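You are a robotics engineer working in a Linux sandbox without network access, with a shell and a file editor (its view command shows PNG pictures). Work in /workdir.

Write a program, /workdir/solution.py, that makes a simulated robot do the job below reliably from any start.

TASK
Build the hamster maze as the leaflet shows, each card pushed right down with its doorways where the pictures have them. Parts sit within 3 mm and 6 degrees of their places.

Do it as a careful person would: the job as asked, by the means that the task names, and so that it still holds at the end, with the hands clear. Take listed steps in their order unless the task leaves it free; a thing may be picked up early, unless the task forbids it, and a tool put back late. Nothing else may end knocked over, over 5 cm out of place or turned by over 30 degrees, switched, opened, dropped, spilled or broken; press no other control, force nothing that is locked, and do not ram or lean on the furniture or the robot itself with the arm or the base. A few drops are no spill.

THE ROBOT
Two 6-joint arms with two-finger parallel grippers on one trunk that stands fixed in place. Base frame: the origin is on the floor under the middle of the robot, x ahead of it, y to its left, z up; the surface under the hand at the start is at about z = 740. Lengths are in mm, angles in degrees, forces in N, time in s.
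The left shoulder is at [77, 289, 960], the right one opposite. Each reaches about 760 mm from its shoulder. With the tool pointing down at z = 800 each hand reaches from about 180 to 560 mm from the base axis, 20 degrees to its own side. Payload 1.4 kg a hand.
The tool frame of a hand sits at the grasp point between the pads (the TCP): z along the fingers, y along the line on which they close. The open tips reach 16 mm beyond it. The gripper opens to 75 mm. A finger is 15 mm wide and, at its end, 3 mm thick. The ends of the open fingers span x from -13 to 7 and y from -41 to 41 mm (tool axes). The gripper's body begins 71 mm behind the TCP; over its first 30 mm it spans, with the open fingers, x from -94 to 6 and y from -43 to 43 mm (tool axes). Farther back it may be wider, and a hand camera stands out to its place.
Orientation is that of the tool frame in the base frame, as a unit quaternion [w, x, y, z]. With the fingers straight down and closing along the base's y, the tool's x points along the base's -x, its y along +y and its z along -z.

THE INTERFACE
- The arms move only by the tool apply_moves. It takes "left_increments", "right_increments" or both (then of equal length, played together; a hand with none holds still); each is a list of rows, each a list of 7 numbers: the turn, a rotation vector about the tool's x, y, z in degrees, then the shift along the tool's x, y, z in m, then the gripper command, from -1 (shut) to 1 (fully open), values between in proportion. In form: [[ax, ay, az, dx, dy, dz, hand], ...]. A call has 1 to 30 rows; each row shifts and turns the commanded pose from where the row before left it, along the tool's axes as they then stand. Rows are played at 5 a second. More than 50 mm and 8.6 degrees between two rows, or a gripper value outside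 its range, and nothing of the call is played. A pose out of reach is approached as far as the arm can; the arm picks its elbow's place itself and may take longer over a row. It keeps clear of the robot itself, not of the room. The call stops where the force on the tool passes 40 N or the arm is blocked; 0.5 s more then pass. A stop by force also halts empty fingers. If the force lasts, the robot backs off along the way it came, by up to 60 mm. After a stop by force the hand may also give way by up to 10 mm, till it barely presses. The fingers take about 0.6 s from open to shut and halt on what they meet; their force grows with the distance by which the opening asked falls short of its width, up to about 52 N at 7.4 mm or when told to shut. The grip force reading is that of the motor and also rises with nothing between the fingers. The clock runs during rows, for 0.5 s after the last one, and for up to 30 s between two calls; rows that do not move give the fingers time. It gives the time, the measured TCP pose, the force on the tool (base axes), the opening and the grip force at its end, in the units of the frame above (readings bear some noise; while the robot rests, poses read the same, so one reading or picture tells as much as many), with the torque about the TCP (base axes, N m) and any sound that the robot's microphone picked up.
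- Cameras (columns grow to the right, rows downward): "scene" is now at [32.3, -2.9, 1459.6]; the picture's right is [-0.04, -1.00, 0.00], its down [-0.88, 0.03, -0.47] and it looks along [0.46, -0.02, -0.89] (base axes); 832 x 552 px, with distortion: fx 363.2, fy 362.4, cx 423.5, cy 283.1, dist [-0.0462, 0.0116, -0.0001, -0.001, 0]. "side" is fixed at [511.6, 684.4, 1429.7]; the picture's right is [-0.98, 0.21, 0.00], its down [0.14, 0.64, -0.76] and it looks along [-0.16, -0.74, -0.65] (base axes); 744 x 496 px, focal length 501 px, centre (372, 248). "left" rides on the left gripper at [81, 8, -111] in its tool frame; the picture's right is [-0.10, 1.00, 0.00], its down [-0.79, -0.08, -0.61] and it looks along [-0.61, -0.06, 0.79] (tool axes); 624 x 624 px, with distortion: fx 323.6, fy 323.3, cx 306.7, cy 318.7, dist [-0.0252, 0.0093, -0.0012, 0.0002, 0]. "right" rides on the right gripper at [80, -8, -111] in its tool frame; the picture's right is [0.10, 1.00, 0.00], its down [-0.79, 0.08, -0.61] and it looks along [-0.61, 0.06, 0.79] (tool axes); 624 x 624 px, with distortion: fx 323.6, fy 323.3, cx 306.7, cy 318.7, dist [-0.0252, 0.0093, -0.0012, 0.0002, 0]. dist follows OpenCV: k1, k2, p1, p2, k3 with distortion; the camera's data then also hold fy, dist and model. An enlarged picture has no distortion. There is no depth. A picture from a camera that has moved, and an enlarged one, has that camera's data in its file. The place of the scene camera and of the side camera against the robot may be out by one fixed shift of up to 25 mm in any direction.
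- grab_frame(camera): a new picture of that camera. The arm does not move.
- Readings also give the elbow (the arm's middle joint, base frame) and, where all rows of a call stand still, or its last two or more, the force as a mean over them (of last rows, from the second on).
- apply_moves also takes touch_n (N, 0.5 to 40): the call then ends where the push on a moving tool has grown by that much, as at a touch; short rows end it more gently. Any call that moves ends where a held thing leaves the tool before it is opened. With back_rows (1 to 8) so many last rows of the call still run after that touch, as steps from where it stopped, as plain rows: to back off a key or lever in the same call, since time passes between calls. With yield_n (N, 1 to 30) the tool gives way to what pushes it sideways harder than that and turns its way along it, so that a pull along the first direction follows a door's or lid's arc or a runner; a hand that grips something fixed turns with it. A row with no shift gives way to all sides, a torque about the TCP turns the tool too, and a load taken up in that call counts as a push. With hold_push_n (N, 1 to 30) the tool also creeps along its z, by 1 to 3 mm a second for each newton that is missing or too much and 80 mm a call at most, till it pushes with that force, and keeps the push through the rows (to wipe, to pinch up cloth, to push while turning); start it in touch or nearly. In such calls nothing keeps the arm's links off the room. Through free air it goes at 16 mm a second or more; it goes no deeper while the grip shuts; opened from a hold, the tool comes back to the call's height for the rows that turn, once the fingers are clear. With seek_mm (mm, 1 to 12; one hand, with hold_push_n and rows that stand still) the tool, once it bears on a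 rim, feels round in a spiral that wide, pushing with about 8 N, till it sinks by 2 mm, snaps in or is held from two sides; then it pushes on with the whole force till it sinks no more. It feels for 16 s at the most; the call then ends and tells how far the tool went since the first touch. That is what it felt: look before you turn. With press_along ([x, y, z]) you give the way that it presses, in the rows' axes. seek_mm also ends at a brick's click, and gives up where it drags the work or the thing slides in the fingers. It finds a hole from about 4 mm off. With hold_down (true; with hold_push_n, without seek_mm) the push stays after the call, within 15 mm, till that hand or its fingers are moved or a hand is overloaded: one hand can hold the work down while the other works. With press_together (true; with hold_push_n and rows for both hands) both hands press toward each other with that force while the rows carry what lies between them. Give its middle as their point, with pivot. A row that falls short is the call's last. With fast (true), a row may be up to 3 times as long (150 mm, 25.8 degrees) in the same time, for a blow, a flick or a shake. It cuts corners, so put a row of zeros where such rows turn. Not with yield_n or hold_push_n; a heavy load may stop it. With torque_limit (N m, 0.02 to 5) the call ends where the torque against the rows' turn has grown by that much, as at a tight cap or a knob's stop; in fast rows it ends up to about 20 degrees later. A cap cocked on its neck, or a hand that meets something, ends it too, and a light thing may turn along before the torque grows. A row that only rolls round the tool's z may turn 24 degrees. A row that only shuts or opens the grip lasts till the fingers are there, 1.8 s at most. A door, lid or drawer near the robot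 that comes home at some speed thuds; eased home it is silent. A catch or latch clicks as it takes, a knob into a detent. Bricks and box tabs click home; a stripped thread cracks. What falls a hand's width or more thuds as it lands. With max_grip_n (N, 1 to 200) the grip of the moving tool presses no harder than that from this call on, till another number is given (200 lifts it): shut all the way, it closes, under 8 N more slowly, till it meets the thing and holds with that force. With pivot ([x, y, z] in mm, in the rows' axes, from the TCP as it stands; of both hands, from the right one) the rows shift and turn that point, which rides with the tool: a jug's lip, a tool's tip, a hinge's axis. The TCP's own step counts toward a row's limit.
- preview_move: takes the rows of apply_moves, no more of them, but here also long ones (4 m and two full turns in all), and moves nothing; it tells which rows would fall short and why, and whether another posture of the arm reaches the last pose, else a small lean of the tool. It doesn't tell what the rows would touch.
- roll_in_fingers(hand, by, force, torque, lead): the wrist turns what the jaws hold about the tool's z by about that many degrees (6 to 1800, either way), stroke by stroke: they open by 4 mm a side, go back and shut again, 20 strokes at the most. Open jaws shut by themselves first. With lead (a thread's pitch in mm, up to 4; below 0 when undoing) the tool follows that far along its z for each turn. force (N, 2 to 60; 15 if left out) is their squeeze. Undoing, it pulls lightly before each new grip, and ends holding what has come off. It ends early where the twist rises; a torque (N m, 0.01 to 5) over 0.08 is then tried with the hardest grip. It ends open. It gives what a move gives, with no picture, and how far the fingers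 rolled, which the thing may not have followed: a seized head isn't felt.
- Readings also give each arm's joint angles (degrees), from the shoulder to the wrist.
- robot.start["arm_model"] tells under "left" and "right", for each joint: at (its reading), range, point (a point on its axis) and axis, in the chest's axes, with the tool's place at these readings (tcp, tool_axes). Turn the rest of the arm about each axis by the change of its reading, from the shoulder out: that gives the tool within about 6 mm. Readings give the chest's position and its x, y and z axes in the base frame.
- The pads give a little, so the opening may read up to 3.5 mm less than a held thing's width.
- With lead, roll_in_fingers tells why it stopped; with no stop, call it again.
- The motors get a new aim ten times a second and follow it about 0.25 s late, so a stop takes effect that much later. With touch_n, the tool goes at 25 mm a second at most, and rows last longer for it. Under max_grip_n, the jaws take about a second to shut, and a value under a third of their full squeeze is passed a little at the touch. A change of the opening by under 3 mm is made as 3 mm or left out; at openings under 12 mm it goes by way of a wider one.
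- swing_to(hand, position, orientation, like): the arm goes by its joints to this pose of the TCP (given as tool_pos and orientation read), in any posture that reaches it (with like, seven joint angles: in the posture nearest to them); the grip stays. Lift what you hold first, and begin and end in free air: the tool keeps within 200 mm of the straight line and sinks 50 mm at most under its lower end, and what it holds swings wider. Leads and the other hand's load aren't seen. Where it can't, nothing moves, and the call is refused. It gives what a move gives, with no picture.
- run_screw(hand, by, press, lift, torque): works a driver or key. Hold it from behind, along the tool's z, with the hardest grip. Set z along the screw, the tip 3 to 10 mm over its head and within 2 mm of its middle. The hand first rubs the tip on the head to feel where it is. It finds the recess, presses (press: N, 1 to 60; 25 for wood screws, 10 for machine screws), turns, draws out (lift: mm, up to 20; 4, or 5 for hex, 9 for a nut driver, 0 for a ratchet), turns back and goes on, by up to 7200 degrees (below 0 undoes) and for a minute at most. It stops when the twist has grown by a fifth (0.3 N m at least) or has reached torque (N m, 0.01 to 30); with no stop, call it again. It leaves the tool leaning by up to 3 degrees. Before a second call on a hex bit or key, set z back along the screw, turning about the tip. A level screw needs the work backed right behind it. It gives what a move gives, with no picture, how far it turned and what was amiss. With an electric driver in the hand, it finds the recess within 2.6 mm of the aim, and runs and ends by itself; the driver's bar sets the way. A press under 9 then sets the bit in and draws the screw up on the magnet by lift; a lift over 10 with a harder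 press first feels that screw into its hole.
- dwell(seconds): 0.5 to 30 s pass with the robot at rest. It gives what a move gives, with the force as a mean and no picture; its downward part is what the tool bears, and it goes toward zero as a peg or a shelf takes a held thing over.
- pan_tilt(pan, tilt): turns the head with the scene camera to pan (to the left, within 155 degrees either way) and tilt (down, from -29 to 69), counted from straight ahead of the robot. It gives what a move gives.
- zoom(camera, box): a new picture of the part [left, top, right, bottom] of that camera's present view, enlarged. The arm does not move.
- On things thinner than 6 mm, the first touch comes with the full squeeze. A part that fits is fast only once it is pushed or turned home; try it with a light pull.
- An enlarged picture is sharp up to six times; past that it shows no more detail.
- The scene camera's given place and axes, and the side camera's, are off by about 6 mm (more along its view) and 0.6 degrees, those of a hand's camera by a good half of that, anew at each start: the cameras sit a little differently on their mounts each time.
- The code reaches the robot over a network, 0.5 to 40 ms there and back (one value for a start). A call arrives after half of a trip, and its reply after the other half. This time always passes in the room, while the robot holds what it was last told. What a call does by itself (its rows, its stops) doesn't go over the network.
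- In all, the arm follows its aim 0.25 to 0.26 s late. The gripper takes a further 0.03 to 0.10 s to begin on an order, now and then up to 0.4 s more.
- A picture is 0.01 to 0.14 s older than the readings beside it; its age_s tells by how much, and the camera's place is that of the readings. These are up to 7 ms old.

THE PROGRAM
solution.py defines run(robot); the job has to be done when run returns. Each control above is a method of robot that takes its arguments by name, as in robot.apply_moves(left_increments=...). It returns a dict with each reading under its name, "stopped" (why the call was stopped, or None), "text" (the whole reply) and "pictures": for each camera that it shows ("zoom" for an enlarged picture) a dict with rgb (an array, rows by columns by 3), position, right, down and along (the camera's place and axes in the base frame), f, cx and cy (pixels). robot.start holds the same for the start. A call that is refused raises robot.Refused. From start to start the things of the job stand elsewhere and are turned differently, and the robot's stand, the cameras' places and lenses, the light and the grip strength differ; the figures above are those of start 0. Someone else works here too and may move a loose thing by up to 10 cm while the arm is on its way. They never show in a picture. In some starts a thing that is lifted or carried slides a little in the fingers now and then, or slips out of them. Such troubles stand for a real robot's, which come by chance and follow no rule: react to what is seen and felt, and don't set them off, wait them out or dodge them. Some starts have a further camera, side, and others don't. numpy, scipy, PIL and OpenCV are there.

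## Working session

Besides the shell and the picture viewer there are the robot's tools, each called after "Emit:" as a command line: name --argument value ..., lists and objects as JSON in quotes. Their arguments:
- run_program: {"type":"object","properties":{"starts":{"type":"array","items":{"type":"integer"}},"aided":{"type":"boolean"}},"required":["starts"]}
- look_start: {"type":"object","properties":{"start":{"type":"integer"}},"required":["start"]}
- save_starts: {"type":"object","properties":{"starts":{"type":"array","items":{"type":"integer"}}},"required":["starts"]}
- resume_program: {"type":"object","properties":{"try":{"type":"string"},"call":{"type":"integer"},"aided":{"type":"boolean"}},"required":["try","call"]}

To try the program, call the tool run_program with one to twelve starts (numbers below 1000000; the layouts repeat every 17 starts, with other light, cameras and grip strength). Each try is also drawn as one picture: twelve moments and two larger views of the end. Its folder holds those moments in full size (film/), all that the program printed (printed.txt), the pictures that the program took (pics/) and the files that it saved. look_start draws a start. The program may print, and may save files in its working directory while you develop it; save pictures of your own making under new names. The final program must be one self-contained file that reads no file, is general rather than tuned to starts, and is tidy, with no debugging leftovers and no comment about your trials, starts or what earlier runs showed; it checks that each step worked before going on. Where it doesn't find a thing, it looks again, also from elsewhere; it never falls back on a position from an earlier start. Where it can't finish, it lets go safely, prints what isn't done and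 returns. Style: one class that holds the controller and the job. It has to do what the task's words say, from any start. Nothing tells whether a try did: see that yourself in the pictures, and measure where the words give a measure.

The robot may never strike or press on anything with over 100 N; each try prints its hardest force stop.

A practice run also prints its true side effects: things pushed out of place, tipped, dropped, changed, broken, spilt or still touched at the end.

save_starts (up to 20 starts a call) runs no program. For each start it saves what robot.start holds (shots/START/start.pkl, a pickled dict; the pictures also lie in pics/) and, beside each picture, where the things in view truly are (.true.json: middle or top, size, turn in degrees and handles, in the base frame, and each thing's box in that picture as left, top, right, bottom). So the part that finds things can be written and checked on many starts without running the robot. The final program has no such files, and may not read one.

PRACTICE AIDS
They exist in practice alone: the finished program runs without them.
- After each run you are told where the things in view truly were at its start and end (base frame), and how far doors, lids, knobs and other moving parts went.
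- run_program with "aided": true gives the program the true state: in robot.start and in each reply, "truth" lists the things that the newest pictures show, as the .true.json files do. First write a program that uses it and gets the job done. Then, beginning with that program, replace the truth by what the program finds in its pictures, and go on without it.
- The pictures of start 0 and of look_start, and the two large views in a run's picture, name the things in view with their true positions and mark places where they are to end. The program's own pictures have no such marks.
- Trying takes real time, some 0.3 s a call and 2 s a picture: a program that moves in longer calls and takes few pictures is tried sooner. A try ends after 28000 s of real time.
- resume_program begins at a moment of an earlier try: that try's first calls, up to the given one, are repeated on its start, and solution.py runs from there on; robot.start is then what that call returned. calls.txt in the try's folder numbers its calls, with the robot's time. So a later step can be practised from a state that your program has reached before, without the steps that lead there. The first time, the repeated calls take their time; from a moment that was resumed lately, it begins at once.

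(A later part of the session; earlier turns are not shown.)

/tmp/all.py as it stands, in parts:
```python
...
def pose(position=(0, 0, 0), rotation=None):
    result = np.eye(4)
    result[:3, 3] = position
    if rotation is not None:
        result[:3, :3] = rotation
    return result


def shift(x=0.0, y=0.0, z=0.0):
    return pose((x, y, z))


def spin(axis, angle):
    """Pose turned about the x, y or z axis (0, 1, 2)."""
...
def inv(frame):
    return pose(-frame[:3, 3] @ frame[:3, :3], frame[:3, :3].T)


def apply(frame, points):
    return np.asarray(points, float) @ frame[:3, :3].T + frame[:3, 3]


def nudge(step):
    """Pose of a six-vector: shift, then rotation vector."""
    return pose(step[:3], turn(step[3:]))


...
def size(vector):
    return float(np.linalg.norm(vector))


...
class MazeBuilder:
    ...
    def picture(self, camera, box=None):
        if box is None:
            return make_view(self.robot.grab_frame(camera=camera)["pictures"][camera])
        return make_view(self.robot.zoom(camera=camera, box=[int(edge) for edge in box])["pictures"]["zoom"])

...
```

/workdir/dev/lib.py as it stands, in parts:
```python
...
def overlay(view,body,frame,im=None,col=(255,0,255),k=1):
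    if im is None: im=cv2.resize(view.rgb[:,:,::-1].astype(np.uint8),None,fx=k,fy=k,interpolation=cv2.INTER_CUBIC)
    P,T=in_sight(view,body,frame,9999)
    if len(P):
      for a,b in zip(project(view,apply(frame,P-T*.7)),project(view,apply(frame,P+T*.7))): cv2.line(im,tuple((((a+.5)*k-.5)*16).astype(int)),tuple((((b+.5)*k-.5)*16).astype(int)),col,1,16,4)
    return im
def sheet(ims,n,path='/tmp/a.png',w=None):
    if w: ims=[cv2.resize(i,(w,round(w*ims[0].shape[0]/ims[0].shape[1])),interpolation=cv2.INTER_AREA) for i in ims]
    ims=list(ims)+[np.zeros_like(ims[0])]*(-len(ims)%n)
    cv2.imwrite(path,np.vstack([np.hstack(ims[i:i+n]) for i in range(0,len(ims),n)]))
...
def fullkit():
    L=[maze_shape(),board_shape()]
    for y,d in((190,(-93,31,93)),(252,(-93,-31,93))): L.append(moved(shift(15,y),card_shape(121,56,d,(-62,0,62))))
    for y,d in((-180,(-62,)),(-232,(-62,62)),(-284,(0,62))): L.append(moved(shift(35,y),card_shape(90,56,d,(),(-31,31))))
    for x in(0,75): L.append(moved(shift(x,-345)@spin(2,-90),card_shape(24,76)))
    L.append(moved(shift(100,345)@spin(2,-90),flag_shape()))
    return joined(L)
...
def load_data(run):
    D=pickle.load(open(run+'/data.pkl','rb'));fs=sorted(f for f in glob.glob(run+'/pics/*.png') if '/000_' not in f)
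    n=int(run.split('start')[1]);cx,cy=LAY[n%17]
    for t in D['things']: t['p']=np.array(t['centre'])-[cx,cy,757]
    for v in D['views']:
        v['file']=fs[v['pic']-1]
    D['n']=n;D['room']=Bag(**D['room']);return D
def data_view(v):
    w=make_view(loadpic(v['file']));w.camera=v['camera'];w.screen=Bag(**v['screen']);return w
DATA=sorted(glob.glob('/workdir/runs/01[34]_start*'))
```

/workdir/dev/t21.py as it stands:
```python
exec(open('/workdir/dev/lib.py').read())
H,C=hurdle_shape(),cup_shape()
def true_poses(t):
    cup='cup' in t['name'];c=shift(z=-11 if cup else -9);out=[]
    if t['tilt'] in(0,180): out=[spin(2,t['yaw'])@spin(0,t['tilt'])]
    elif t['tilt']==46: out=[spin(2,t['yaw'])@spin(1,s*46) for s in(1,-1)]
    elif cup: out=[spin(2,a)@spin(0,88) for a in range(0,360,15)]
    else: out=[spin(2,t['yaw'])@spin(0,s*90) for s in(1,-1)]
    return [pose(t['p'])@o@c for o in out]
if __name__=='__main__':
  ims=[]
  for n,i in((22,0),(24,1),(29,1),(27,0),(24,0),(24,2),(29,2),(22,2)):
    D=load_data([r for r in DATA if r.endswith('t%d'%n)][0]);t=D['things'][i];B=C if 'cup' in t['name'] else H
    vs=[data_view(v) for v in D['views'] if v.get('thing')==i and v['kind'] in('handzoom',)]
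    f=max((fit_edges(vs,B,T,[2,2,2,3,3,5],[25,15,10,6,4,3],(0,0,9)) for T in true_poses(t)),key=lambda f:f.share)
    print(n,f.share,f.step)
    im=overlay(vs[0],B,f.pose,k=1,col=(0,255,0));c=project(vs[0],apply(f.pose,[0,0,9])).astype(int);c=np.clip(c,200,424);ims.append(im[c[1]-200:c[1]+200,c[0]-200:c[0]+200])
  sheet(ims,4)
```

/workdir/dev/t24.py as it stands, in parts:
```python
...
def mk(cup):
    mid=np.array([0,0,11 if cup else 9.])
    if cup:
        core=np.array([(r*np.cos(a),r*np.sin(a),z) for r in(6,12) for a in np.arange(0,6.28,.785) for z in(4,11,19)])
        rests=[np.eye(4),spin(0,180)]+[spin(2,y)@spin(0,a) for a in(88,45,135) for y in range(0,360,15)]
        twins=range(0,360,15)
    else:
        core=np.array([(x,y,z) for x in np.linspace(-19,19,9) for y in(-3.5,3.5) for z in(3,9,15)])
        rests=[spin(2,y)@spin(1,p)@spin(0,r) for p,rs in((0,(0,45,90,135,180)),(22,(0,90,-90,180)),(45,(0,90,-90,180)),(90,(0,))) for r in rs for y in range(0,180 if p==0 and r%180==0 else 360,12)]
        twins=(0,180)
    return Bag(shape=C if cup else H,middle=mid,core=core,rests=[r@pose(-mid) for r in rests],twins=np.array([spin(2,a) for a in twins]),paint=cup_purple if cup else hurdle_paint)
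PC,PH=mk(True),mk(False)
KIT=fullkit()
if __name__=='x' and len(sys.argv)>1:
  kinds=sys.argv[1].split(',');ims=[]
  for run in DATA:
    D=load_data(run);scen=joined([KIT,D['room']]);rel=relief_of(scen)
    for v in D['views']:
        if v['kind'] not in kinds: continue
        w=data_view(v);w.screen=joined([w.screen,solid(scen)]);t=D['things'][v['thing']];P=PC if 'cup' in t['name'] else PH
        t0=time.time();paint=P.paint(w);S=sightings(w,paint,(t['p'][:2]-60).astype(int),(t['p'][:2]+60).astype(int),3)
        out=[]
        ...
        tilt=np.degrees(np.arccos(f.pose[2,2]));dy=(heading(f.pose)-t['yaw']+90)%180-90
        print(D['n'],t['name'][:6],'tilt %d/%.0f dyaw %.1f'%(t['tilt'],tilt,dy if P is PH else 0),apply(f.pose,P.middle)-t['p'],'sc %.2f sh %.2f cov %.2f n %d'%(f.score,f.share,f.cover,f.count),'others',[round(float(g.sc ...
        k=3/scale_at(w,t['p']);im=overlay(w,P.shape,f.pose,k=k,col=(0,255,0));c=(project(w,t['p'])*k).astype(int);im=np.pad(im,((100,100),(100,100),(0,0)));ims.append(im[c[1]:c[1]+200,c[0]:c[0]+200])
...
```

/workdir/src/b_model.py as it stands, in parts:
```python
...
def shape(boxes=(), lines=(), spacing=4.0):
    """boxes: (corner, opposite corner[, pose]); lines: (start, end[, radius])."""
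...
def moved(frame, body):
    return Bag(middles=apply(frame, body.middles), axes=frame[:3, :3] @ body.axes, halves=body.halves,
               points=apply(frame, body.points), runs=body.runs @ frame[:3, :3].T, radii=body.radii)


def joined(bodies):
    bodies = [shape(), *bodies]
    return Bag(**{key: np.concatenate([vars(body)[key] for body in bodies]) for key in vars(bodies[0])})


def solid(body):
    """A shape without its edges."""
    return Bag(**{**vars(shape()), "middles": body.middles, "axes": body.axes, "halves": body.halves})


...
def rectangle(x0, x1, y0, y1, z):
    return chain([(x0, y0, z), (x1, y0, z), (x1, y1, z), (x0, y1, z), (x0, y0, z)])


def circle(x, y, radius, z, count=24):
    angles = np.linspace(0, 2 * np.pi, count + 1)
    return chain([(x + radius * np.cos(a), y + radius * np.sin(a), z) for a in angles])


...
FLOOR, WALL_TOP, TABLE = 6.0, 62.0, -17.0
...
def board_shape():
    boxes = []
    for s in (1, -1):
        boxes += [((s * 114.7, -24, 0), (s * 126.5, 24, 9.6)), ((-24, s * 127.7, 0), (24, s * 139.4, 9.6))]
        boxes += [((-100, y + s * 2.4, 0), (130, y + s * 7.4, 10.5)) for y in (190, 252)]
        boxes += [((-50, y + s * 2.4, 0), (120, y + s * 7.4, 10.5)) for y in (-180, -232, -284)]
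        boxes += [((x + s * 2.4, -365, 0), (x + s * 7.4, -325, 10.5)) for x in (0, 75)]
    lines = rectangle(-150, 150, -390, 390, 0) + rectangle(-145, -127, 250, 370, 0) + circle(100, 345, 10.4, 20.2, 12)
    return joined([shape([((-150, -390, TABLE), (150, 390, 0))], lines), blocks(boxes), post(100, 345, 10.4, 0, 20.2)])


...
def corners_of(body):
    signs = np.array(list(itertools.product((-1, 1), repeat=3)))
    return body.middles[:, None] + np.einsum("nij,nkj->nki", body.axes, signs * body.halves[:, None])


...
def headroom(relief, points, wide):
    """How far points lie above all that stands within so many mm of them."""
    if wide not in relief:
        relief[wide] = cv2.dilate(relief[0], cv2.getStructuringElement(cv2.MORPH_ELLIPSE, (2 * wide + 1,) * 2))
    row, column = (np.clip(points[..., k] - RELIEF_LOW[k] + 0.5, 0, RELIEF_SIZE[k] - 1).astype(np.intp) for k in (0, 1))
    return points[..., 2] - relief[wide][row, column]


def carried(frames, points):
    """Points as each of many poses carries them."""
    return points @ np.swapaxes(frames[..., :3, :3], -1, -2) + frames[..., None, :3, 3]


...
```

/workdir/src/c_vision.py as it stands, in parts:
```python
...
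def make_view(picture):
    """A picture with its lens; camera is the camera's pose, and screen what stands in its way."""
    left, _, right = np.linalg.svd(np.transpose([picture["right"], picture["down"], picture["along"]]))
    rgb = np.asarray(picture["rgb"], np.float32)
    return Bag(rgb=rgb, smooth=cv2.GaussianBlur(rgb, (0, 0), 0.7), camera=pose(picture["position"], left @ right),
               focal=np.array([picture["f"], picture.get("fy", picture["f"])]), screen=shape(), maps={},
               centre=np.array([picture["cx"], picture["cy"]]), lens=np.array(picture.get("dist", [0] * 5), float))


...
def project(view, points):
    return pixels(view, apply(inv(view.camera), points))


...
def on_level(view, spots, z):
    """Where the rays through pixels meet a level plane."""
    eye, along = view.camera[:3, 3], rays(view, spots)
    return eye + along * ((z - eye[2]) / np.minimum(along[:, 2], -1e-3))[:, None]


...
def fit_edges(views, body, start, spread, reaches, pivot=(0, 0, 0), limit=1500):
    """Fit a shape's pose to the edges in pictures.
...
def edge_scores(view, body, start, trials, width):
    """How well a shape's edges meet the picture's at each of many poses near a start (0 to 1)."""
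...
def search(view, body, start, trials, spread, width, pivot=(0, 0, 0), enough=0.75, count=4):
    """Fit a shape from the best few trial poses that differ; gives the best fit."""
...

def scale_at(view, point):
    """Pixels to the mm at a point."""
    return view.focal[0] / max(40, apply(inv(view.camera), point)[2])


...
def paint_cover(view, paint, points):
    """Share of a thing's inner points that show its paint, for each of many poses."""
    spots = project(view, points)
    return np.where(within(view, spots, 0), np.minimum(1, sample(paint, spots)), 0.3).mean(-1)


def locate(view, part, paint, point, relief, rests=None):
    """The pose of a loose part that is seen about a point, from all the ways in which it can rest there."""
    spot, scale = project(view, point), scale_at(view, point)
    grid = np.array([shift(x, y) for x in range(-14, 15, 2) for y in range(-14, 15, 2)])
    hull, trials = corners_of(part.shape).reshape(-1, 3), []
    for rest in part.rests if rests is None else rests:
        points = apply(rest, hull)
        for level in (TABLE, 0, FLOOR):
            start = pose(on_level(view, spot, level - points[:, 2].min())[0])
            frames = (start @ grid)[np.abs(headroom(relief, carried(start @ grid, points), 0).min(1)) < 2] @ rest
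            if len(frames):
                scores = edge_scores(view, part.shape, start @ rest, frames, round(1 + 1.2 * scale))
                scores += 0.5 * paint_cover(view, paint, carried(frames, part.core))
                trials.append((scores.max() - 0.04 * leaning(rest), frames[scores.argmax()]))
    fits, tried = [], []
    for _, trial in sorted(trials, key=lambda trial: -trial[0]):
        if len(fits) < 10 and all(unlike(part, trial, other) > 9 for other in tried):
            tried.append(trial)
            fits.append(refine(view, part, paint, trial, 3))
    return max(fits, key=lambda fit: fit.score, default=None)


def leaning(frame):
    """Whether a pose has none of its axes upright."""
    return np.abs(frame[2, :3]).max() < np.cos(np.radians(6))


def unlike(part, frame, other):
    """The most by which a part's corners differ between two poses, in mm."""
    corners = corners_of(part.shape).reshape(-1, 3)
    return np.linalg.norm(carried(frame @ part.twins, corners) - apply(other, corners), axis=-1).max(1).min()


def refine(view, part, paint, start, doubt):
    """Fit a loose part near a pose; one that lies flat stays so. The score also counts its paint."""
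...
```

```bash
cd /workdir && python3 - <<'E'
s=open('src/c_vision.py').read()
s=s.replace('centre=np.array([picture["cx"], picture["cy"]]),','centre=np.array([picture["cx"], picture["cy"]]) - 0.5,')
a=s.index("def locate");b=s.index("def leaning")
s=s[:a]+'''def can_rest(part, frames, relief, give):
    """At which of some poses a part would stay: not sunk into anything, and borne all round its middle."""
    points = carried(frames, part.skin)
    result = headroom(relief, points, 0).min(1) > -give
    touching = headroom(relief, points[result], 3) < give
    around = np.array([spin(2, angle)[:3, 0] for angle in range(0, 360, 45)]).T
    spans = (points[result] - carried(frames[result], part.middle[None])) @ around
    result[result] = np.where(touching[..., None], spans, -9).max(1).min(1) > -1
    return result


def locate(view, part, paint, point, relief):
    """The pose of a loose part that is seen about a point, from all the ways in which it can rest there."""
    spot, scale, trials = project(view, point), scale_at(view, point), []
    grid = np.array([shift(x, y) for x in range(-14, 15, 2) for y in range(-14, 15, 2)])
    for rest, level in itertools.product(part.rests, (TABLE, 0, FLOOR)):
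        start = pose(on_level(view, spot, level - apply(rest, part.skin)[:, 2].min())[0]) @ rest
        lowest = part.skin[apply(rest, part.skin)[:, 2].argmin()]
        frames = (grid @ start)[np.abs(headroom(relief, carried(grid @ start, lowest[None]), 0)[:, 0]) < 2]
        if not leaning(rest) and level > TABLE:
            frames = grid @ start
        frames = frames[can_rest(part, frames, relief, 2)]
        if len(frames):
            scores = edge_scores(view, part.shape, start, frames, round(1 + 1.2 * scale))
            scores += 0.5 * paint_cover(view, paint, carried(frames, part.core))
            trials.append((scores.max() - 0.04 * leaning(rest), frames[scores.argmax()]))
    fits, tried = [], []
    for _, trial in sorted(trials, key=lambda trial: -trial[0]):
        if len(fits) < 12 and all(unlike(part, trial, other) > 9 for other in tried):
            tried.append(trial)
            fits.append(refine(view, part, paint, trial, 3))
            fits[-1].score -= 0.2 * (not can_rest(part, fits[-1].pose[None], relief, 2.5)[0])
    fits.sort(key=lambda fit: -fit.score)  #D
    if fits: fits[0].rivals = [(round(float(f.score), 2), round(float(np.degrees(np.arccos(f.pose[2, 2]))))) for f in fits[1:] if unlike(part, f.pose, fits[0].pose) > 6][:2]  #D
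    return max(fits, key=lambda fit: fit.score, default=None)


'''+s[b:]
s=s.replace('''    corners = corners_of(part.shape).reshape(-1, 3)
    return np.linalg.norm(carried(frame @ part.twins, corners) - apply(other, corners), axis=-1).max(1).min()''','''    return np.linalg.norm(carried(frame @ part.twins, part.skin) - apply(other, part.skin), axis=-1).max(1).min()''').replace("a part's corners differ","a part's points differ")
open('src/c_vision.py','w').write(s)
s=open('dev/t24.py').read()
s=s.replace("        twins=range(0,360,15)\n","        twins=range(0,360,15);skin=np.array([(r*np.cos(a),r*np.sin(a),z) for r,z in((13.6,0),(14.8,1.5),(15,8),(15.25,14.5),(15.5,21),(14.2,22)) for a in np.arange(16)*np.pi/8])\n")
s=s.replace("        twins=(0,180)\n","        twins=(0,180);skin=np.array([(x,s*y,z) for x in np.linspace(-22,22,9) for s in(1,-1) for y,z in((5,0),(6,1.5),(6,8.5),(6,15.5),(4,18))])\n")
s=s.replace("Bag(shape=","Bag(skin=skin,shape=")
s=s.replace("'others',","f.rivals,'others',")
s=s.replace("    for v in D['views']:\n","""    w0=data_view(D['views'][0]);fix=inv(fit_edges([w0],KIT,np.eye(4),[5,5,5,1,1,1],[4,3,2,2]).pose)
    for v in D['views']:
        if v['kind'] in('zoom','tile'): v['camera']=fix@v['camera']
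""")
open('dev/t24.py','w').write(s)
E
(python3 dev/t24.py zoom > /tmp/z.txt; cp /tmp/a.png /tmp/z.png) & sleep 3; python3 dev/t24.py handzoom > /tmp/h.txt; wait; cut -c1-150 /tmp/z.txt | grep -E "BAD|none|^2[45]"; echo; cut -c1-150 /tmp/h.txt
```

```text
17 stripe tilt 90/125 dyaw 1.3 [-0.94  0.06  3.17] sc 1.01 sh 0.91 cov 0.79 n 104 [(0.98, 90), (0.94, 90)] others [0.31, 0.31] 8.5s BAD
17 stripe tilt 0/24 dyaw 3.6 [0.31 0.44 6.3 ] sc 0.98 sh 0.77 cov 1.00 n 156 [(0.86, 48), (0.8, 132)] others [] 7.0s BAD
22 purple none 0
23 purple tilt 88/122 dyaw 0.0 [-1.6  -2.04  3.47] sc 0.80 sh 0.68 cov 0.91 n 57 [(0.78, 88), (0.65, 88)] others [] 3.0s BAD
24 stripe tilt 0/0 dyaw 0.1 [-0.15 -0.06  0.41] sc 1.05 sh 0.83 cov 0.96 n 133 [(0.89, 180), (0.53, 90)] others [] 10.0s 
24 stripe tilt 90/90 dyaw 0.2 [ 0.09 -0.46  0.22] sc 0.88 sh 0.85 cov 1.00 n 135 [(0.75, 114), (0.71, 90)] others [0.63, 0.45] 8.7s 
24 purple tilt 88/88 dyaw 0.0 [-0.13  0.62  0.26] sc 0.88 sh 0.84 cov 0.74 n 43 [(0.47, 137), (0.47, 128)] others [] 1.2s 
25 stripe tilt 0/0 dyaw 0.6 [0.05 0.3  0.23] sc 1.03 sh 0.85 cov 0.89 n 97 [(0.87, 180), (0.55, 90)] others [] 3.2s 
25 stripe tilt 90/90 dyaw 0.4 [ 0.04 -0.28  0.31] sc 0.81 sh 0.80 cov 1.00 n 96 [(0.81, 90), (0.69, 96)] others [] 5.6s 
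25 purple tilt 88/88 dyaw 0.0 [-1.26 -0.42  0.01] sc 0.82 sh 0.67 cov 0.97 n 43 [(0.58, 88), (0.58, 88)] others [] 1.0s 
27 stripe none 0
29 stripe tilt 90/80 dyaw 57.5 [-9.45 -7.97 14.42] sc 0.57 sh 0.45 cov 0.87 n 42 [(0.57, 91), (0.55, 98)] others [0.57] 4.0s BAD
33 purple none 0

17 stripe tilt 0/0 dyaw 0.0 [ 4.22 -0.14  1.93] sc 0.84 sh 0.82 cov 0.96 n 131 [(0.66, 180), (0.62, 16)] others [0.55] 10.3s 
20 stripe tilt 0/0 dyaw 0.4 [3.72 0.3  0.49] sc 1.10 sh 0.87 cov 1.00 n 141 [(0.85, 180), (0.51, 138)] others [] 6.7s 
20 stripe tilt 0/0 dyaw 0.2 [0.07 0.46 0.45] sc 1.02 sh 0.80 cov 0.96 n 129 [(0.82, 180), (0.57, 136)] others [0.73] 8.0s 
20 purple tilt 0/0 dyaw 0.0 [-0.1   0.6   1.25] sc 0.69 sh 0.50 cov 0.94 n 55 [(0.66, 41), (0.51, 180)] others [] 1.2s 
22 stripe tilt 90/90 dyaw 0.1 [-0.13  0.13  0.12] sc 1.00 sh 0.79 cov 1.00 n 92 [(0.94, 90), (0.52, 121)] others [0.51, 0.47] 11.9s 
22 stripe tilt 0/0 dyaw -0.5 [-0.06  0.48  1.28] sc 0.99 sh 0.76 cov 1.00 n 112 [(0.84, 180), (0.55, 90)] others [0.68] 10.4s 
22 purple tilt 0/0 dyaw 0.0 [-0.68  0.1   1.02] sc 0.61 sh 0.43 cov 0.88 n 51 [(0.51, 180), (0.43, 42)] others [0.25] 2.6s 
23 stripe tilt 0/0 dyaw 0.3 [0.08 0.16 0.48] sc 1.14 sh 0.91 cov 1.00 n 145 [(0.88, 180), (0.44, 90)] others [0.67] 9.4s 
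23 stripe tilt 0/0 dyaw -0.1 [-0.28  0.54  0.1 ] sc 1.09 sh 0.86 cov 1.00 n 135 [(0.91, 180), (0.45, 90)] others [] 10.1s 
23 purple tilt 88/88 dyaw 0.0 [-1.13  0.3   0.97] sc 0.52 sh 0.29 cov 1.00 n 34 [(0.48, 88), (0.41, 126)] others [] 1.2s 
24 stripe tilt 0/0 dyaw 0.1 [0.31 0.18 0.31] sc 0.96 sh 0.74 cov 0.96 n 118 [(0.87, 180), (0.58, 90)] others [0.54, 0.55] 10.3s 
24 stripe tilt 90/90 dyaw 0.2 [-0.08 -0.06  0.47] sc 0.72 sh 0.70 cov 0.96 n 112 [(0.56, 90), (0.55, 87)] others [0.42, 0.54] 9.8s 
24 purple tilt 88/88 dyaw 0.0 [-0.85  0.05  0.47] sc 0.67 sh 0.48 cov 0.99 n 39 [(0.45, 88), (0.4, 132)] others [] 1.3s 
25 stripe tilt 0/0 dyaw 0.6 [-0.02  0.33  0.91] sc 1.02 sh 0.80 cov 1.00 n 119 [(0.93, 180), (0.51, 38)] others [0.54, 0.53] 9.9s 
26 stripe tilt 0/0 dyaw 0.3 [-0.66 -1.85 -1.58] sc 1.04 sh 0.81 cov 1.00 n 125 [(0.8, 180), (0.5, 132)] others [0.61] 8.7s 
26 stripe tilt 0/0 dyaw -0.6 [ 0.31 -0.03  0.48] sc 0.77 sh 0.68 cov 0.56 n 91 [(0.63, 180), (0.41, 90)] others [] 6.5s 
26 purple tilt 0/0 dyaw 0.0 [-0.11 -0.07  0.8 ] sc 0.68 sh 0.49 cov 0.92 n 56 [(0.61, 45), (0.58, 136)] others [] 1.2s 
27 stripe tilt 180/180 dyaw -0.3 [0.52 0.06 0.52] sc 0.90 sh 0.68 cov 0.96 n 113 [(0.83, 0), (0.44, 90)] others [] 10.3s 
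27 stripe tilt 0/0 dyaw -0.2 [-0.06  0.59  0.57] sc 0.85 sh 0.67 cov 0.83 n 101 [(0.69, 180), (0.46, 156)] others [0.41] 8.9s 
27 purple tilt 0/136 dyaw 0.0 [-2.24 -1.48  7.56] sc 0.48 sh 0.49 cov 0.62 n 26 [(0.4, 180), (0.39, 0)] others [] 1.9s BAD
28 stripe tilt 0/0 dyaw -0.2 [ 0.32 -0.12  2.21] sc 0.97 sh 0.75 cov 0.99 n 113 [(0.92, 180), (0.53, 90)] others [0.8] 8.9s 
28 stripe tilt 0/0 dyaw 0.4 [0.21 0.35 0.11] sc 0.92 sh 0.72 cov 0.89 n 115 [(0.82, 180), (0.52, 90)] others [0.74] 9.1s 
28 purple tilt 88/88 dyaw 0.0 [-0.84  0.67  0.08] sc 0.56 sh 0.39 cov 0.81 n 51 [(0.51, 88), (0.5, 88)] others [] 3.5s 
29 stripe tilt 0/0 dyaw 0.1 [-0.28  0.11  0.7 ] sc 1.01 sh 0.78 cov 1.00 n 120 [(0.93, 180), (0.41, 180)] others [] 5.7s 
29 stripe tilt 90/90 dyaw 0.1 [-0.09 -0.17  1.04] sc 1.01 sh 0.78 cov 1.00 n 120 [(0.79, 90), (0.76, 48)] others [0.62, 0.42] 10.0s 
29 purple tilt 88/88 dyaw 0.0 [0.35 0.61 0.29] sc 0.64 sh 0.49 cov 0.86 n 41 [(0.51, 142), (0.41, 39)] others [] 1.1s 
33 stripe tilt 0/0 dyaw 0.4 [0.12 0.15 0.38] sc 1.08 sh 0.84 cov 1.00 n 135 [(0.51, 49), (0.5, 180)] others [] 9.3s 
33 stripe tilt 0/0 dyaw -0.1 [0.2  0.54 0.51] sc 1.02 sh 0.80 cov 0.98 n 130 [(0.76, 180), (0.51, 42)] others [0.63] 9.6s 
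33 purple tilt 0/0 dyaw 0.0 [-0.16  0.5   0.1 ] sc 0.53 sh 0.51 cov 0.35 n 58 [(0.32, 180), (0.28, 45)] others [] 2.3s 
```

```bash
cd /workdir && python3 - <<'E'
s=open('src/b_model.py').read()
s=s.replace('''    """How far points lie above all that stands within so many mm of them."""
    if wide not in relief:
        relief[wide] = cv2.dilate(relief[0], cv2.getStructuringElement(cv2.MORPH_ELLIPSE, (2 * wide + 1,) * 2))''','''    """How far points lie above all that stands, with that made so many mm wider (or narrower)."""
    if wide not in relief:
        disc = cv2.getStructuringElement(cv2.MORPH_ELLIPSE, (2 * abs(wide) + 1,) * 2)
        relief[wide] = (cv2.dilate if wide > 0 else cv2.erode)(relief[0], disc)''')
open('src/b_model.py','w').write(s)
s=open('src/c_vision.py').read()
s=s.replace("result = headroom(relief, points, 0).min(1) > -give","result = headroom(relief, points, -3).min(1) > -give")
s=s.replace('''        lowest = part.skin[apply(rest, part.skin)[:, 2].argmin()]
        frames = (grid @ start)[np.abs(headroom(relief, carried(grid @ start, lowest[None]), 0)[:, 0]) < 2]
        if not leaning(rest) and level > TABLE:
            frames = grid @ start
        frames = frames[can_rest(part, frames, relief, 2)]
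''','''        borne = part.skin[apply(rest, part.skin)[:, 2].argmin()] if leaning(rest) else part.middle
        below = carried(grid @ start, borne[None])[:, 0] * [1, 1, 0] + [0, 0, level]
        frames = (grid @ start)[(headroom(relief, below, 3) < 1) & (headroom(relief, below, -3) > -1)]
        frames = frames[can_rest(part, frames, relief, 2)] if len(frames) else frames
''').replace("0.04 * leaning","0.1 * leaning")
open('src/c_vision.py','w').write(s)
s=open('dev/t24.py').read()
s=s.replace("        t0=time.time();","        if v['kind']=='handzoom': w=shrink(w,3/scale_at(w,t['p']))\n        t0=time.time();")
s=s.replace("KIT=fullkit()\n","""KIT=fullkit()
def shrink(w,k):
    if k>=1: return w
    n=round(w.rgb.shape[0]*k);k=n/w.rgb.shape[0];w.rgb=cv2.resize(w.rgb,(n,n),interpolation=cv2.INTER_AREA);w.smooth=cv2.GaussianBlur(w.rgb,(0,0),.8);w.focal=w.focal*k;w.centre=(w.centre+.5)*k-.5;return w
""")
open('dev/t24.py','w').write(s)
E
(python3 dev/t24.py hand > /tmp/z.txt; cp /tmp/a.png /tmp/z.png) & sleep 3; python3 dev/t24.py handzoom > /tmp/h.txt; wait; cut -c1-150 /tmp/z.txt | grep -E "BAD|none|purp|^17|^20"; echo; cut -c1-150 /tmp/h.txt| grep -E "BAD|none|purp|/90|/180"
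```

```text
17 stripe tilt 90/90 dyaw 0.3 [-0.39 -0.14  0.49] sc 0.88 sh 0.71 cov 0.78 n 114 [(0.82, 90), (0.7, 180)] others [0.51, 0.45] 5.4s 
17 stripe tilt 0/180 dyaw 0.2 [ 5.36  0.33 -0.18] sc 0.88 sh 0.69 cov 0.88 n 110 [(0.83, 0), (0.7, 161)] others [0.59, 0.62] 6.6s BAD
17 purple none 0
19 purple tilt 0/0 dyaw 0.0 [0.14 0.76 0.08] sc 0.84 sh 0.65 cov 0.94 n 73 [(0.74, 180), (0.63, 46)] others [] 2.5s 
20 stripe tilt 0/0 dyaw 0.6 [ 4.17 -0.01 -0.06] sc 0.99 sh 0.76 cov 1.00 n 126 [(0.93, 180), (0.68, 90)] others [0.68] 5.6s 
20 stripe tilt 0/0 dyaw 0.3 [0.29 0.37 0.42] sc 1.15 sh 0.92 cov 0.97 n 154 [(0.95, 180), (0.74, 90)] others [0.84] 8.6s 
20 purple tilt 0/0 dyaw 0.0 [0.05 0.79 0.4 ] sc 0.93 sh 0.73 cov 0.96 n 82 [(0.85, 180), (0.72, 88)] others [] 1.0s 
22 purple tilt 0/0 dyaw 0.0 [0.44 0.8  0.13] sc 0.88 sh 0.70 cov 0.88 n 84 [(0.71, 180), (0.68, 88)] others [] 1.0s 
23 purple tilt 88/88 dyaw 0.0 [-0.75  0.96  0.11] sc 0.91 sh 0.70 cov 1.00 n 83 [(0.77, 88), (0.67, 88)] others [] 1.0s 
24 stripe tilt 0/180 dyaw -0.0 [ 0.01  0.39 -0.2 ] sc 1.09 sh 0.89 cov 0.91 n 142 [(1.01, 0), (0.77, 155)] others [0.62] 8.6s BAD
24 purple tilt 88/88 dyaw 0.0 [0.01 0.7  0.38] sc 0.83 sh 0.65 cov 0.99 n 54 [(0.6, 88), (0.53, 88)] others [] 0.6s 
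25 stripe tilt 0/180 dyaw 0.7 [-0.17  0.65  0.08] sc 1.10 sh 0.88 cov 0.98 n 134 [(0.99, 0), (0.63, 38)] others [0.65] 4.7s BAD
26 stripe tilt 0/180 dyaw 0.0 [-0.53 -0.85 -0.38] sc 1.02 sh 0.81 cov 0.95 n 127 [(1.02, 0), (0.53, 138)] others [0.7] 4.8s BAD
26 purple tilt 0/180 dyaw 0.0 [0.68 1.12 0.48] sc 0.94 sh 0.81 cov 0.94 n 54 [(0.87, 0), (0.67, 47)] others [] 0.6s BAD
27 purple tilt 0/0 dyaw 0.0 [ 0.16  0.13 -0.48] sc 0.72 sh 0.62 cov 0.66 n 63 [(0.56, 88), (0.52, 44)] others [0.45] 0.9s 
28 stripe tilt 0/180 dyaw -0.4 [ 0.67 -0.11  0.58] sc 1.09 sh 0.87 cov 0.95 n 131 [(1.08, 0), (0.75, 155)] others [1.14] 4.9s BAD
28 purple tilt 88/180 dyaw 0.0 [ 3.1   0.06 -3.95] sc 0.74 sh 0.61 cov 0.88 n 40 [(0.71, 88), (0.67, 88)] others [] 1.0s BAD
29 purple tilt 88/88 dyaw 0.0 [0.06 0.83 0.8 ] sc 0.94 sh 0.80 cov 0.88 n 66 [(0.69, 136), (0.66, 88)] others [] 0.6s 
33 purple tilt 0/0 dyaw 0.0 [-0.24  0.57 -0.43] sc 0.73 sh 0.75 cov 0.26 n 85 [(0.62, 180), (0.54, 39)] others [] 0.6s 

20 purple tilt 0/0 dyaw 0.0 [-0.08  0.62  1.14] sc 0.99 sh 0.80 cov 0.95 n 89 [(0.68, 41), (0.66, 180)] others [] 0.6s 
22 stripe tilt 90/90 dyaw 0.1 [-0.17  0.14  0.17] sc 0.98 sh 0.77 cov 0.99 n 91 [(0.95, 90), (0.73, 59)] others [0.52, 0.54] 7.5s 
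22 purple tilt 0/0 dyaw 0.0 [-0.6   0.19  0.71] sc 0.89 sh 0.71 cov 0.88 n 85 [(0.7, 180), (0.59, 45)] others [] 1.0s 
23 purple tilt 88/88 dyaw 0.0 [-1.65  0.44 -0.08] sc 0.83 sh 0.62 cov 1.00 n 74 [(0.58, 88), (0.57, 88)] others [] 0.8s 
24 stripe tilt 0/180 dyaw -0.1 [ 0.34  0.13 -0.95] sc 1.02 sh 0.81 cov 0.95 n 127 [(0.94, 0), (0.55, 90)] others [0.63, 0.63] 8.4s BAD
24 stripe tilt 90/90 dyaw 0.3 [ 0.02 -0.08  0.36] sc 1.02 sh 0.82 cov 0.90 n 131 [(0.85, 90), (0.55, 87)] others [0.64, 0.5] 8.5s 
24 purple tilt 88/88 dyaw 0.0 [-0.46  0.1   0.13] sc 0.65 sh 0.47 cov 0.99 n 38 [(0.56, 88), (0.43, 88)] others [] 0.8s 
26 purple tilt 0/0 dyaw 0.0 [-0.12 -0.07  0.69] sc 0.91 sh 0.73 cov 0.92 n 84 [(0.69, 180), (0.57, 43)] others [] 0.5s 
27 stripe tilt 180/180 dyaw -0.3 [ 0.51  0.02 -0.16] sc 0.88 sh 0.66 cov 0.96 n 109 [(0.87, 0), (0.46, 90)] others [0.54] 4.9s 
27 stripe tilt 0/180 dyaw -0.2 [-0.1   0.55 -0.31] sc 0.99 sh 0.82 cov 0.80 n 124 [(0.99, 0), (0.49, 90)] others [0.33] 4.6s BAD
27 purple tilt 0/0 dyaw 0.0 [-0.15 -0.1   0.61] sc 0.90 sh 0.80 cov 0.66 n 83 [(0.63, 180), (0.54, 42)] others [] 0.9s 
28 stripe tilt 0/180 dyaw -0.2 [ 0.39 -0.16  0.9 ] sc 1.09 sh 0.87 cov 1.00 n 131 [(0.96, 0), (0.53, 90)] others [0.64, 1.03] 4.4s BAD
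28 stripe tilt 0/180 dyaw 0.5 [ 0.01  0.35 -0.69] sc 1.03 sh 0.80 cov 0.98 n 126 [(1.0, 0), (0.53, 90)] others [0.74] 4.4s BAD
28 purple tilt 88/88 dyaw 0.0 [-1.15  1.34  0.37] sc 0.67 sh 0.51 cov 0.81 n 66 [(0.64, 88), (0.58, 88)] others [] 1.0s 
29 stripe tilt 90/90 dyaw 0.2 [-0.12 -0.22  1.12] sc 1.04 sh 0.81 cov 1.00 n 124 [(0.99, 90), (0.61, 99)] others [0.62, 0.69] 5.5s 
29 purple tilt 88/88 dyaw 0.0 [0.5  1.72 0.36] sc 0.68 sh 0.52 cov 0.90 n 43 [(0.61, 139), (0.52, 88)] others [] 0.6s 
33 purple tilt 0/0 dyaw 0.0 [-0.15  0.48  0.1 ] sc 0.88 sh 0.88 cov 0.33 n 99 [(0.53, 180), (0.43, 43)] others [] 1.1s 
```

```bash
cd /workdir && cat > dev/t25.py <<'E'
exec(open('/workdir/dev/lib.py').read())
KIT=fullkit();ims=[]
for n,i in((17,1),(20,0),(26,0),(28,0)):
    D=load_data([r for r in DATA if r.endswith('t%d'%n)][0])
    v=[v for v in D['views'] if v.get('thing')==i and v['kind']=='hand'][0];w=data_view(v)
    ims.append(overlay(w,KIT,np.eye(4),k=1.28)[:620])
sheet(ims,2)
E
python3 dev/t25.py
```

```text
(no output)
```

View /tmp/a.png

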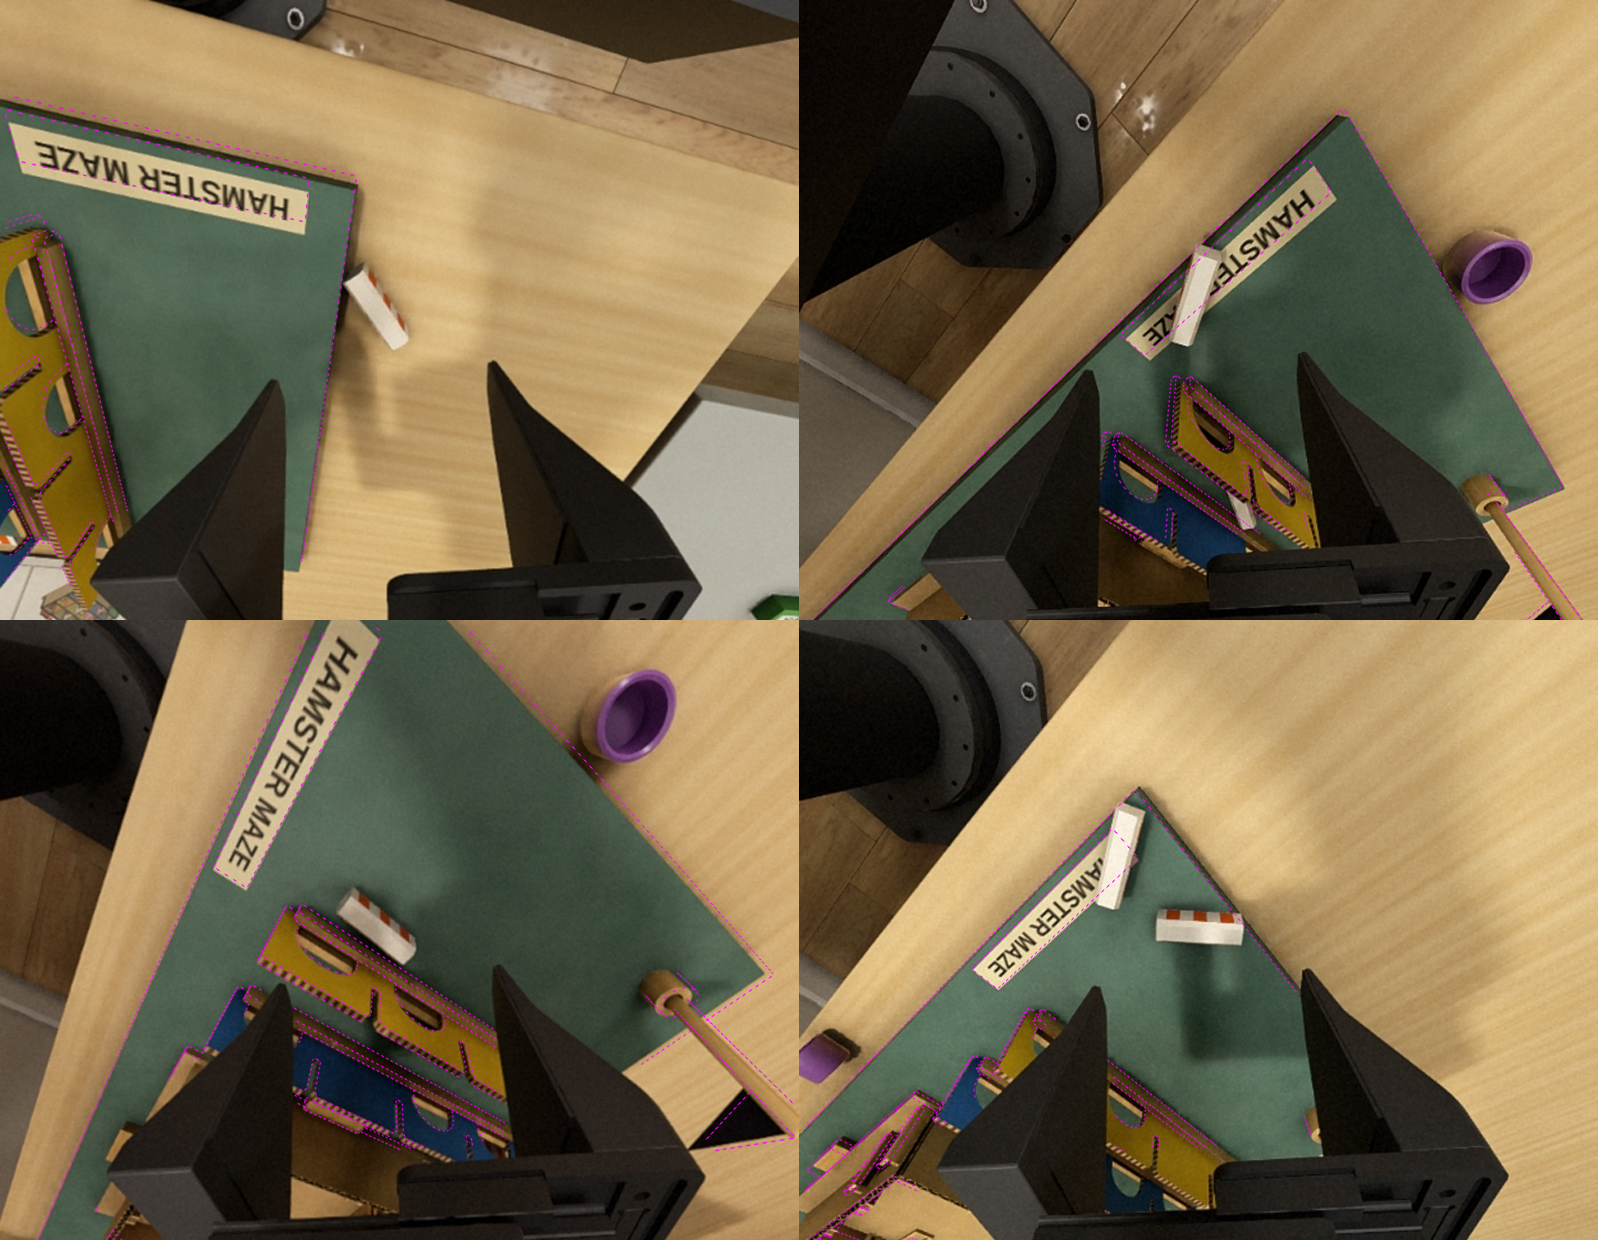

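```bash
cd /workdir && python3 - <<'E'
s=open('src/b_model.py').read()
s=s.replace("    lines = rectangle(-150, 150, -390, 390, 0) + rectangle(-145, -127, 250, 370, 0) + circle(100, 345, 10.4, 20.2, 12)\n","    lines = rectangle(-150, 150, -390, 390, 0) + rectangle(-150, 150, -390, 390, TABLE)\n    lines += rectangle(-145, -127, 250, 370, 0) + circle(100, 345, 10.4, 20.2, 12)\n")
open('src/b_model.py','w').write(s)
s=open('src/c_vision.py').read()
s=s.replace('''def scale_at(''','''def fit_kit(view, kit, pivot, doubt):
    """The kit's pose in a hand's picture, given the doubt about the hand; a weak fit is tried again from round about."""
    spread = np.repeat([2 + 2 * doubt[:3].max(), 0.6 + 2 * doubt[3:].max()], 3)
    fits = [fit_edges([view], kit, np.eye(4), spread, [10, 6, 4, 3, 2, 2], pivot)]
    if fits[0].share < 0.78:
        span = np.clip(3 * doubt[3:].max(), 2.5, 8)
        eye, turns = view.camera, np.linspace(-span, span, 13)
        trials = [eye @ nudge(np.array([0, 0, 0, *angles])) @ inv(eye) for angles in itertools.product(turns, turns, turns[::2])]
        fits.append(search(view, kit, np.eye(4), trials, np.maximum(spread, [8, 8, 8, 2, 2, 2]), 5, pivot, 0.78, 5))
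    for step in np.vstack([np.eye(3), -np.eye(3)]) * 4:
        best = max(fits, key=lambda fit: fit.share)
        if best.share < 0.78:
            fits.append(fit_edges([view], kit, pose(step) @ best.pose, spread + 2, [6, 5, 4, 3, 2, 2], pivot))
    return max(fits, key=lambda fit: fit.share)


def scale_at(''')
open('src/c_vision.py','w').write(s)
E
cat > dev/t26.py <<'E'
exec(open('/workdir/dev/lib.py').read())
KIT=fullkit();rng=np.random.default_rng(0);t0=time.time();N=0
for run in DATA[int(sys.argv[1])::2]:
    D=load_data(run);K=joined([KIT,solid(D['room'])])
    for v in D['views']:
        if v['kind']!='hand': continue
        w=data_view(v);c0=w.camera;p=apply(c0,[0,0,130]);sc=w.screen;R=[]
        for k in range(5):
            E=pose(p)@nudge(rng.normal(size=6)*[3,3,3,.6,.6,.6])@pose(-p);w.camera=E@c0;w.screen=moved(E,sc)
            f=fit_kit(w,K,p,np.array([1.5,1.5,1.5,.4,.4,.4]));R.append((f.share,apply(inv(f.pose)@E,p)-p,f.count,f.doubt[:3].max()));N+=1
        b=max(R,key=lambda r:r[0])
        print(D['n'],v['thing'],'best %.2f n %d d %.2f'%(b[0],b[2],b[3]),b[1],' '.join('%.2f/%.1f'%(r[0],size(r[1]-b[1])) for r in R))
print((time.time()-t0)/N)
E
python3 dev/t26.py 0 > /tmp/0.txt & python3 dev/t26.py 1 > /tmp/1.txt; wait; cat /tmp/0.txt /tmp/1.txt
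```

```text
17 0 best 0.84 n 591 d 0.19 [-0.17 -0.08 -0.36] 0.83/0.1 0.84/0.0 0.84/0.1 0.84/0.0 0.84/0.0
17 1 best 0.86 n 558 d 0.34 [-6.3   1.33 -2.28] 0.85/0.8 0.84/0.8 0.85/0.3 0.86/0.0 0.84/0.8
17 2 best 0.23 n 93 d 0.43 [ 6.83  7.13 -3.83] 0.22/11.3 0.23/0.0 0.22/5.9 0.19/5.6 0.19/18.0
20 0 best 0.89 n 715 d 0.20 [-3.97 -0.04 -0.19] 0.89/0.0 0.89/0.0 0.89/0.0 0.89/0.0 0.89/0.0
20 1 best 0.88 n 1314 d 0.08 [-0.22 -0.21 -0.23] 0.88/0.0 0.88/0.0 0.88/0.0 0.88/0.0 0.88/0.0
20 2 best 0.93 n 225 d 0.29 [-0.06 -0.16 -0.57] 0.93/0.0 0.93/0.0 0.92/0.2 0.93/0.1 0.93/0.0
23 0 best 0.88 n 707 d 0.15 [-0.15 -0.17 -0.22] 0.88/0.0 0.88/0.0 0.88/0.0 0.88/0.0 0.88/0.0
23 1 best 0.89 n 368 d 0.24 [ 0.1  -0.35 -0.31] 0.89/0.1 0.89/0.1 0.89/0.0 0.89/0.1 0.89/0.1
23 2 best 0.92 n 268 d 0.52 [ 0.39 -0.31 -0.2 ] 0.92/0.1 0.91/0.2 0.92/0.0 0.91/0.2 0.91/0.2
25 0 best 0.84 n 964 d 0.19 [-0.16 -0.22 -0.27] 0.83/0.1 0.83/0.1 0.83/0.0 0.84/0.0 0.84/0.0
27 0 best 0.93 n 275 d 0.26 [-0.11 -0.14 -0.2 ] 0.93/0.0 0.93/0.0 0.92/0.1 0.92/0.0 0.92/0.0
27 1 best 0.77 n 440 d 0.26 [ 0.17 -0.05 -0.22] 0.77/0.0 0.76/0.0 0.76/0.1 0.76/0.1 0.77/0.0
27 2 best 0.84 n 669 d 0.26 [ 0.01 -0.16 -0.2 ] 0.84/0.0 0.83/0.0 0.83/0.1 0.84/0.1 0.83/0.0
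29 0 best 0.86 n 684 d 0.16 [-0.13 -0.24 -0.18] 0.85/0.0 0.86/0.0 0.85/0.0 0.85/0.0 0.85/0.0
29 1 best 0.92 n 284 d 0.26 [ 0.23 -0.22 -0.41] 0.92/0.0 0.92/0.0 0.92/0.0 0.92/0.0 0.92/0.0
29 2 best 0.95 n 110 d 2.61 [-0.25 -0.33  0.27] 0.94/0.6 0.93/0.6 0.95/0.0 0.90/2.6 0.94/1.2
0.17492023408412932
19 0 best 0.81 n 650 d 0.27 [-0.39  0.1   0.01] 0.81/0.1 0.81/0.1 0.81/0.0 0.81/0.1 0.81/0.0
19 2 best 0.83 n 321 d 0.21 [ 0.2  -0.22 -0.41] 0.82/0.1 0.82/0.1 0.83/0.0 0.82/0.0 0.82/0.1
22 0 best 0.90 n 203 d 0.23 [-0.14 -0.03 -0.1 ] 0.89/0.0 0.89/0.0 0.89/0.0 0.90/0.0 0.89/0.0
22 1 best 0.86 n 678 d 0.09 [-0.05 -0.26 -0.24] 0.86/0.0 0.86/0.0 0.86/0.0 0.86/0.0 0.86/0.0
22 2 best 0.91 n 128 d 0.68 [ 0.12 -0.15 -0.17] 0.91/0.3 0.91/0.0 0.91/0.4 0.91/0.1 0.91/0.3
24 0 best 0.76 n 604 d 0.24 [-0.36 -0.17 -0.26] 0.75/0.1 0.75/0.1 0.75/0.0 0.75/0.1 0.76/0.0
24 1 best 0.81 n 645 d 0.15 [-0.36  0.01 -0.02] 0.80/0.0 0.80/0.0 0.80/0.0 0.81/0.0 0.80/0.0
24 2 best 0.93 n 176 d 0.50 [ 0.29 -0.22 -0.56] 0.92/0.1 0.92/0.1 0.92/0.1 0.83/1.0 0.93/0.0
26 0 best 0.89 n 711 d 0.16 [-0.76  1.7   2.44] 0.89/0.0 0.89/0.0 0.89/0.0 0.78/0.7 0.88/0.0
26 1 best 0.87 n 543 d 0.17 [-0.11 -0.16 -0.25] 0.86/0.1 0.87/0.0 0.86/0.0 0.86/0.0 0.86/0.0
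26 2 best 0.94 n 202 d 0.36 [-0.08 -0.17 -0.57] 0.94/0.1 0.94/0.1 0.94/0.1 0.94/0.0 0.94/0.1
28 0 best 0.81 n 648 d 0.41 [-0.65  2.06 -3.56] 0.78/5.2 0.81/0.0 0.80/0.1 0.79/5.5 0.79/5.5
28 1 best 0.90 n 645 d 0.25 [-0.1  -0.08 -0.17] 0.90/0.0 0.90/0.0 0.90/0.0 0.90/0.0 0.90/0.0
28 2 best 0.87 n 1143 d 0.14 [-0.51 -0.31  0.05] 0.87/0.0 0.87/0.0 0.87/0.1 0.87/0.0 0.87/0.0
33 0 best 0.93 n 508 d 0.17 [-0.11 -0.17 -0.25] 0.93/0.0 0.93/0.0 0.92/0.0 0.92/0.0 0.93/0.0
33 1 best 0.87 n 954 d 0.08 [-0.1  -0.21 -0.18] 0.87/0.0 0.86/0.0 0.86/0.0 0.80/0.2 0.87/0.0
33 2 best 0.99 n 95 d 2.02 [-0.18 -1.31  1.  ] 0.95/3.0 0.99/0.0 0.99/2.0 0.99/0.6 0.98/1.7
0.15948084382449879
```

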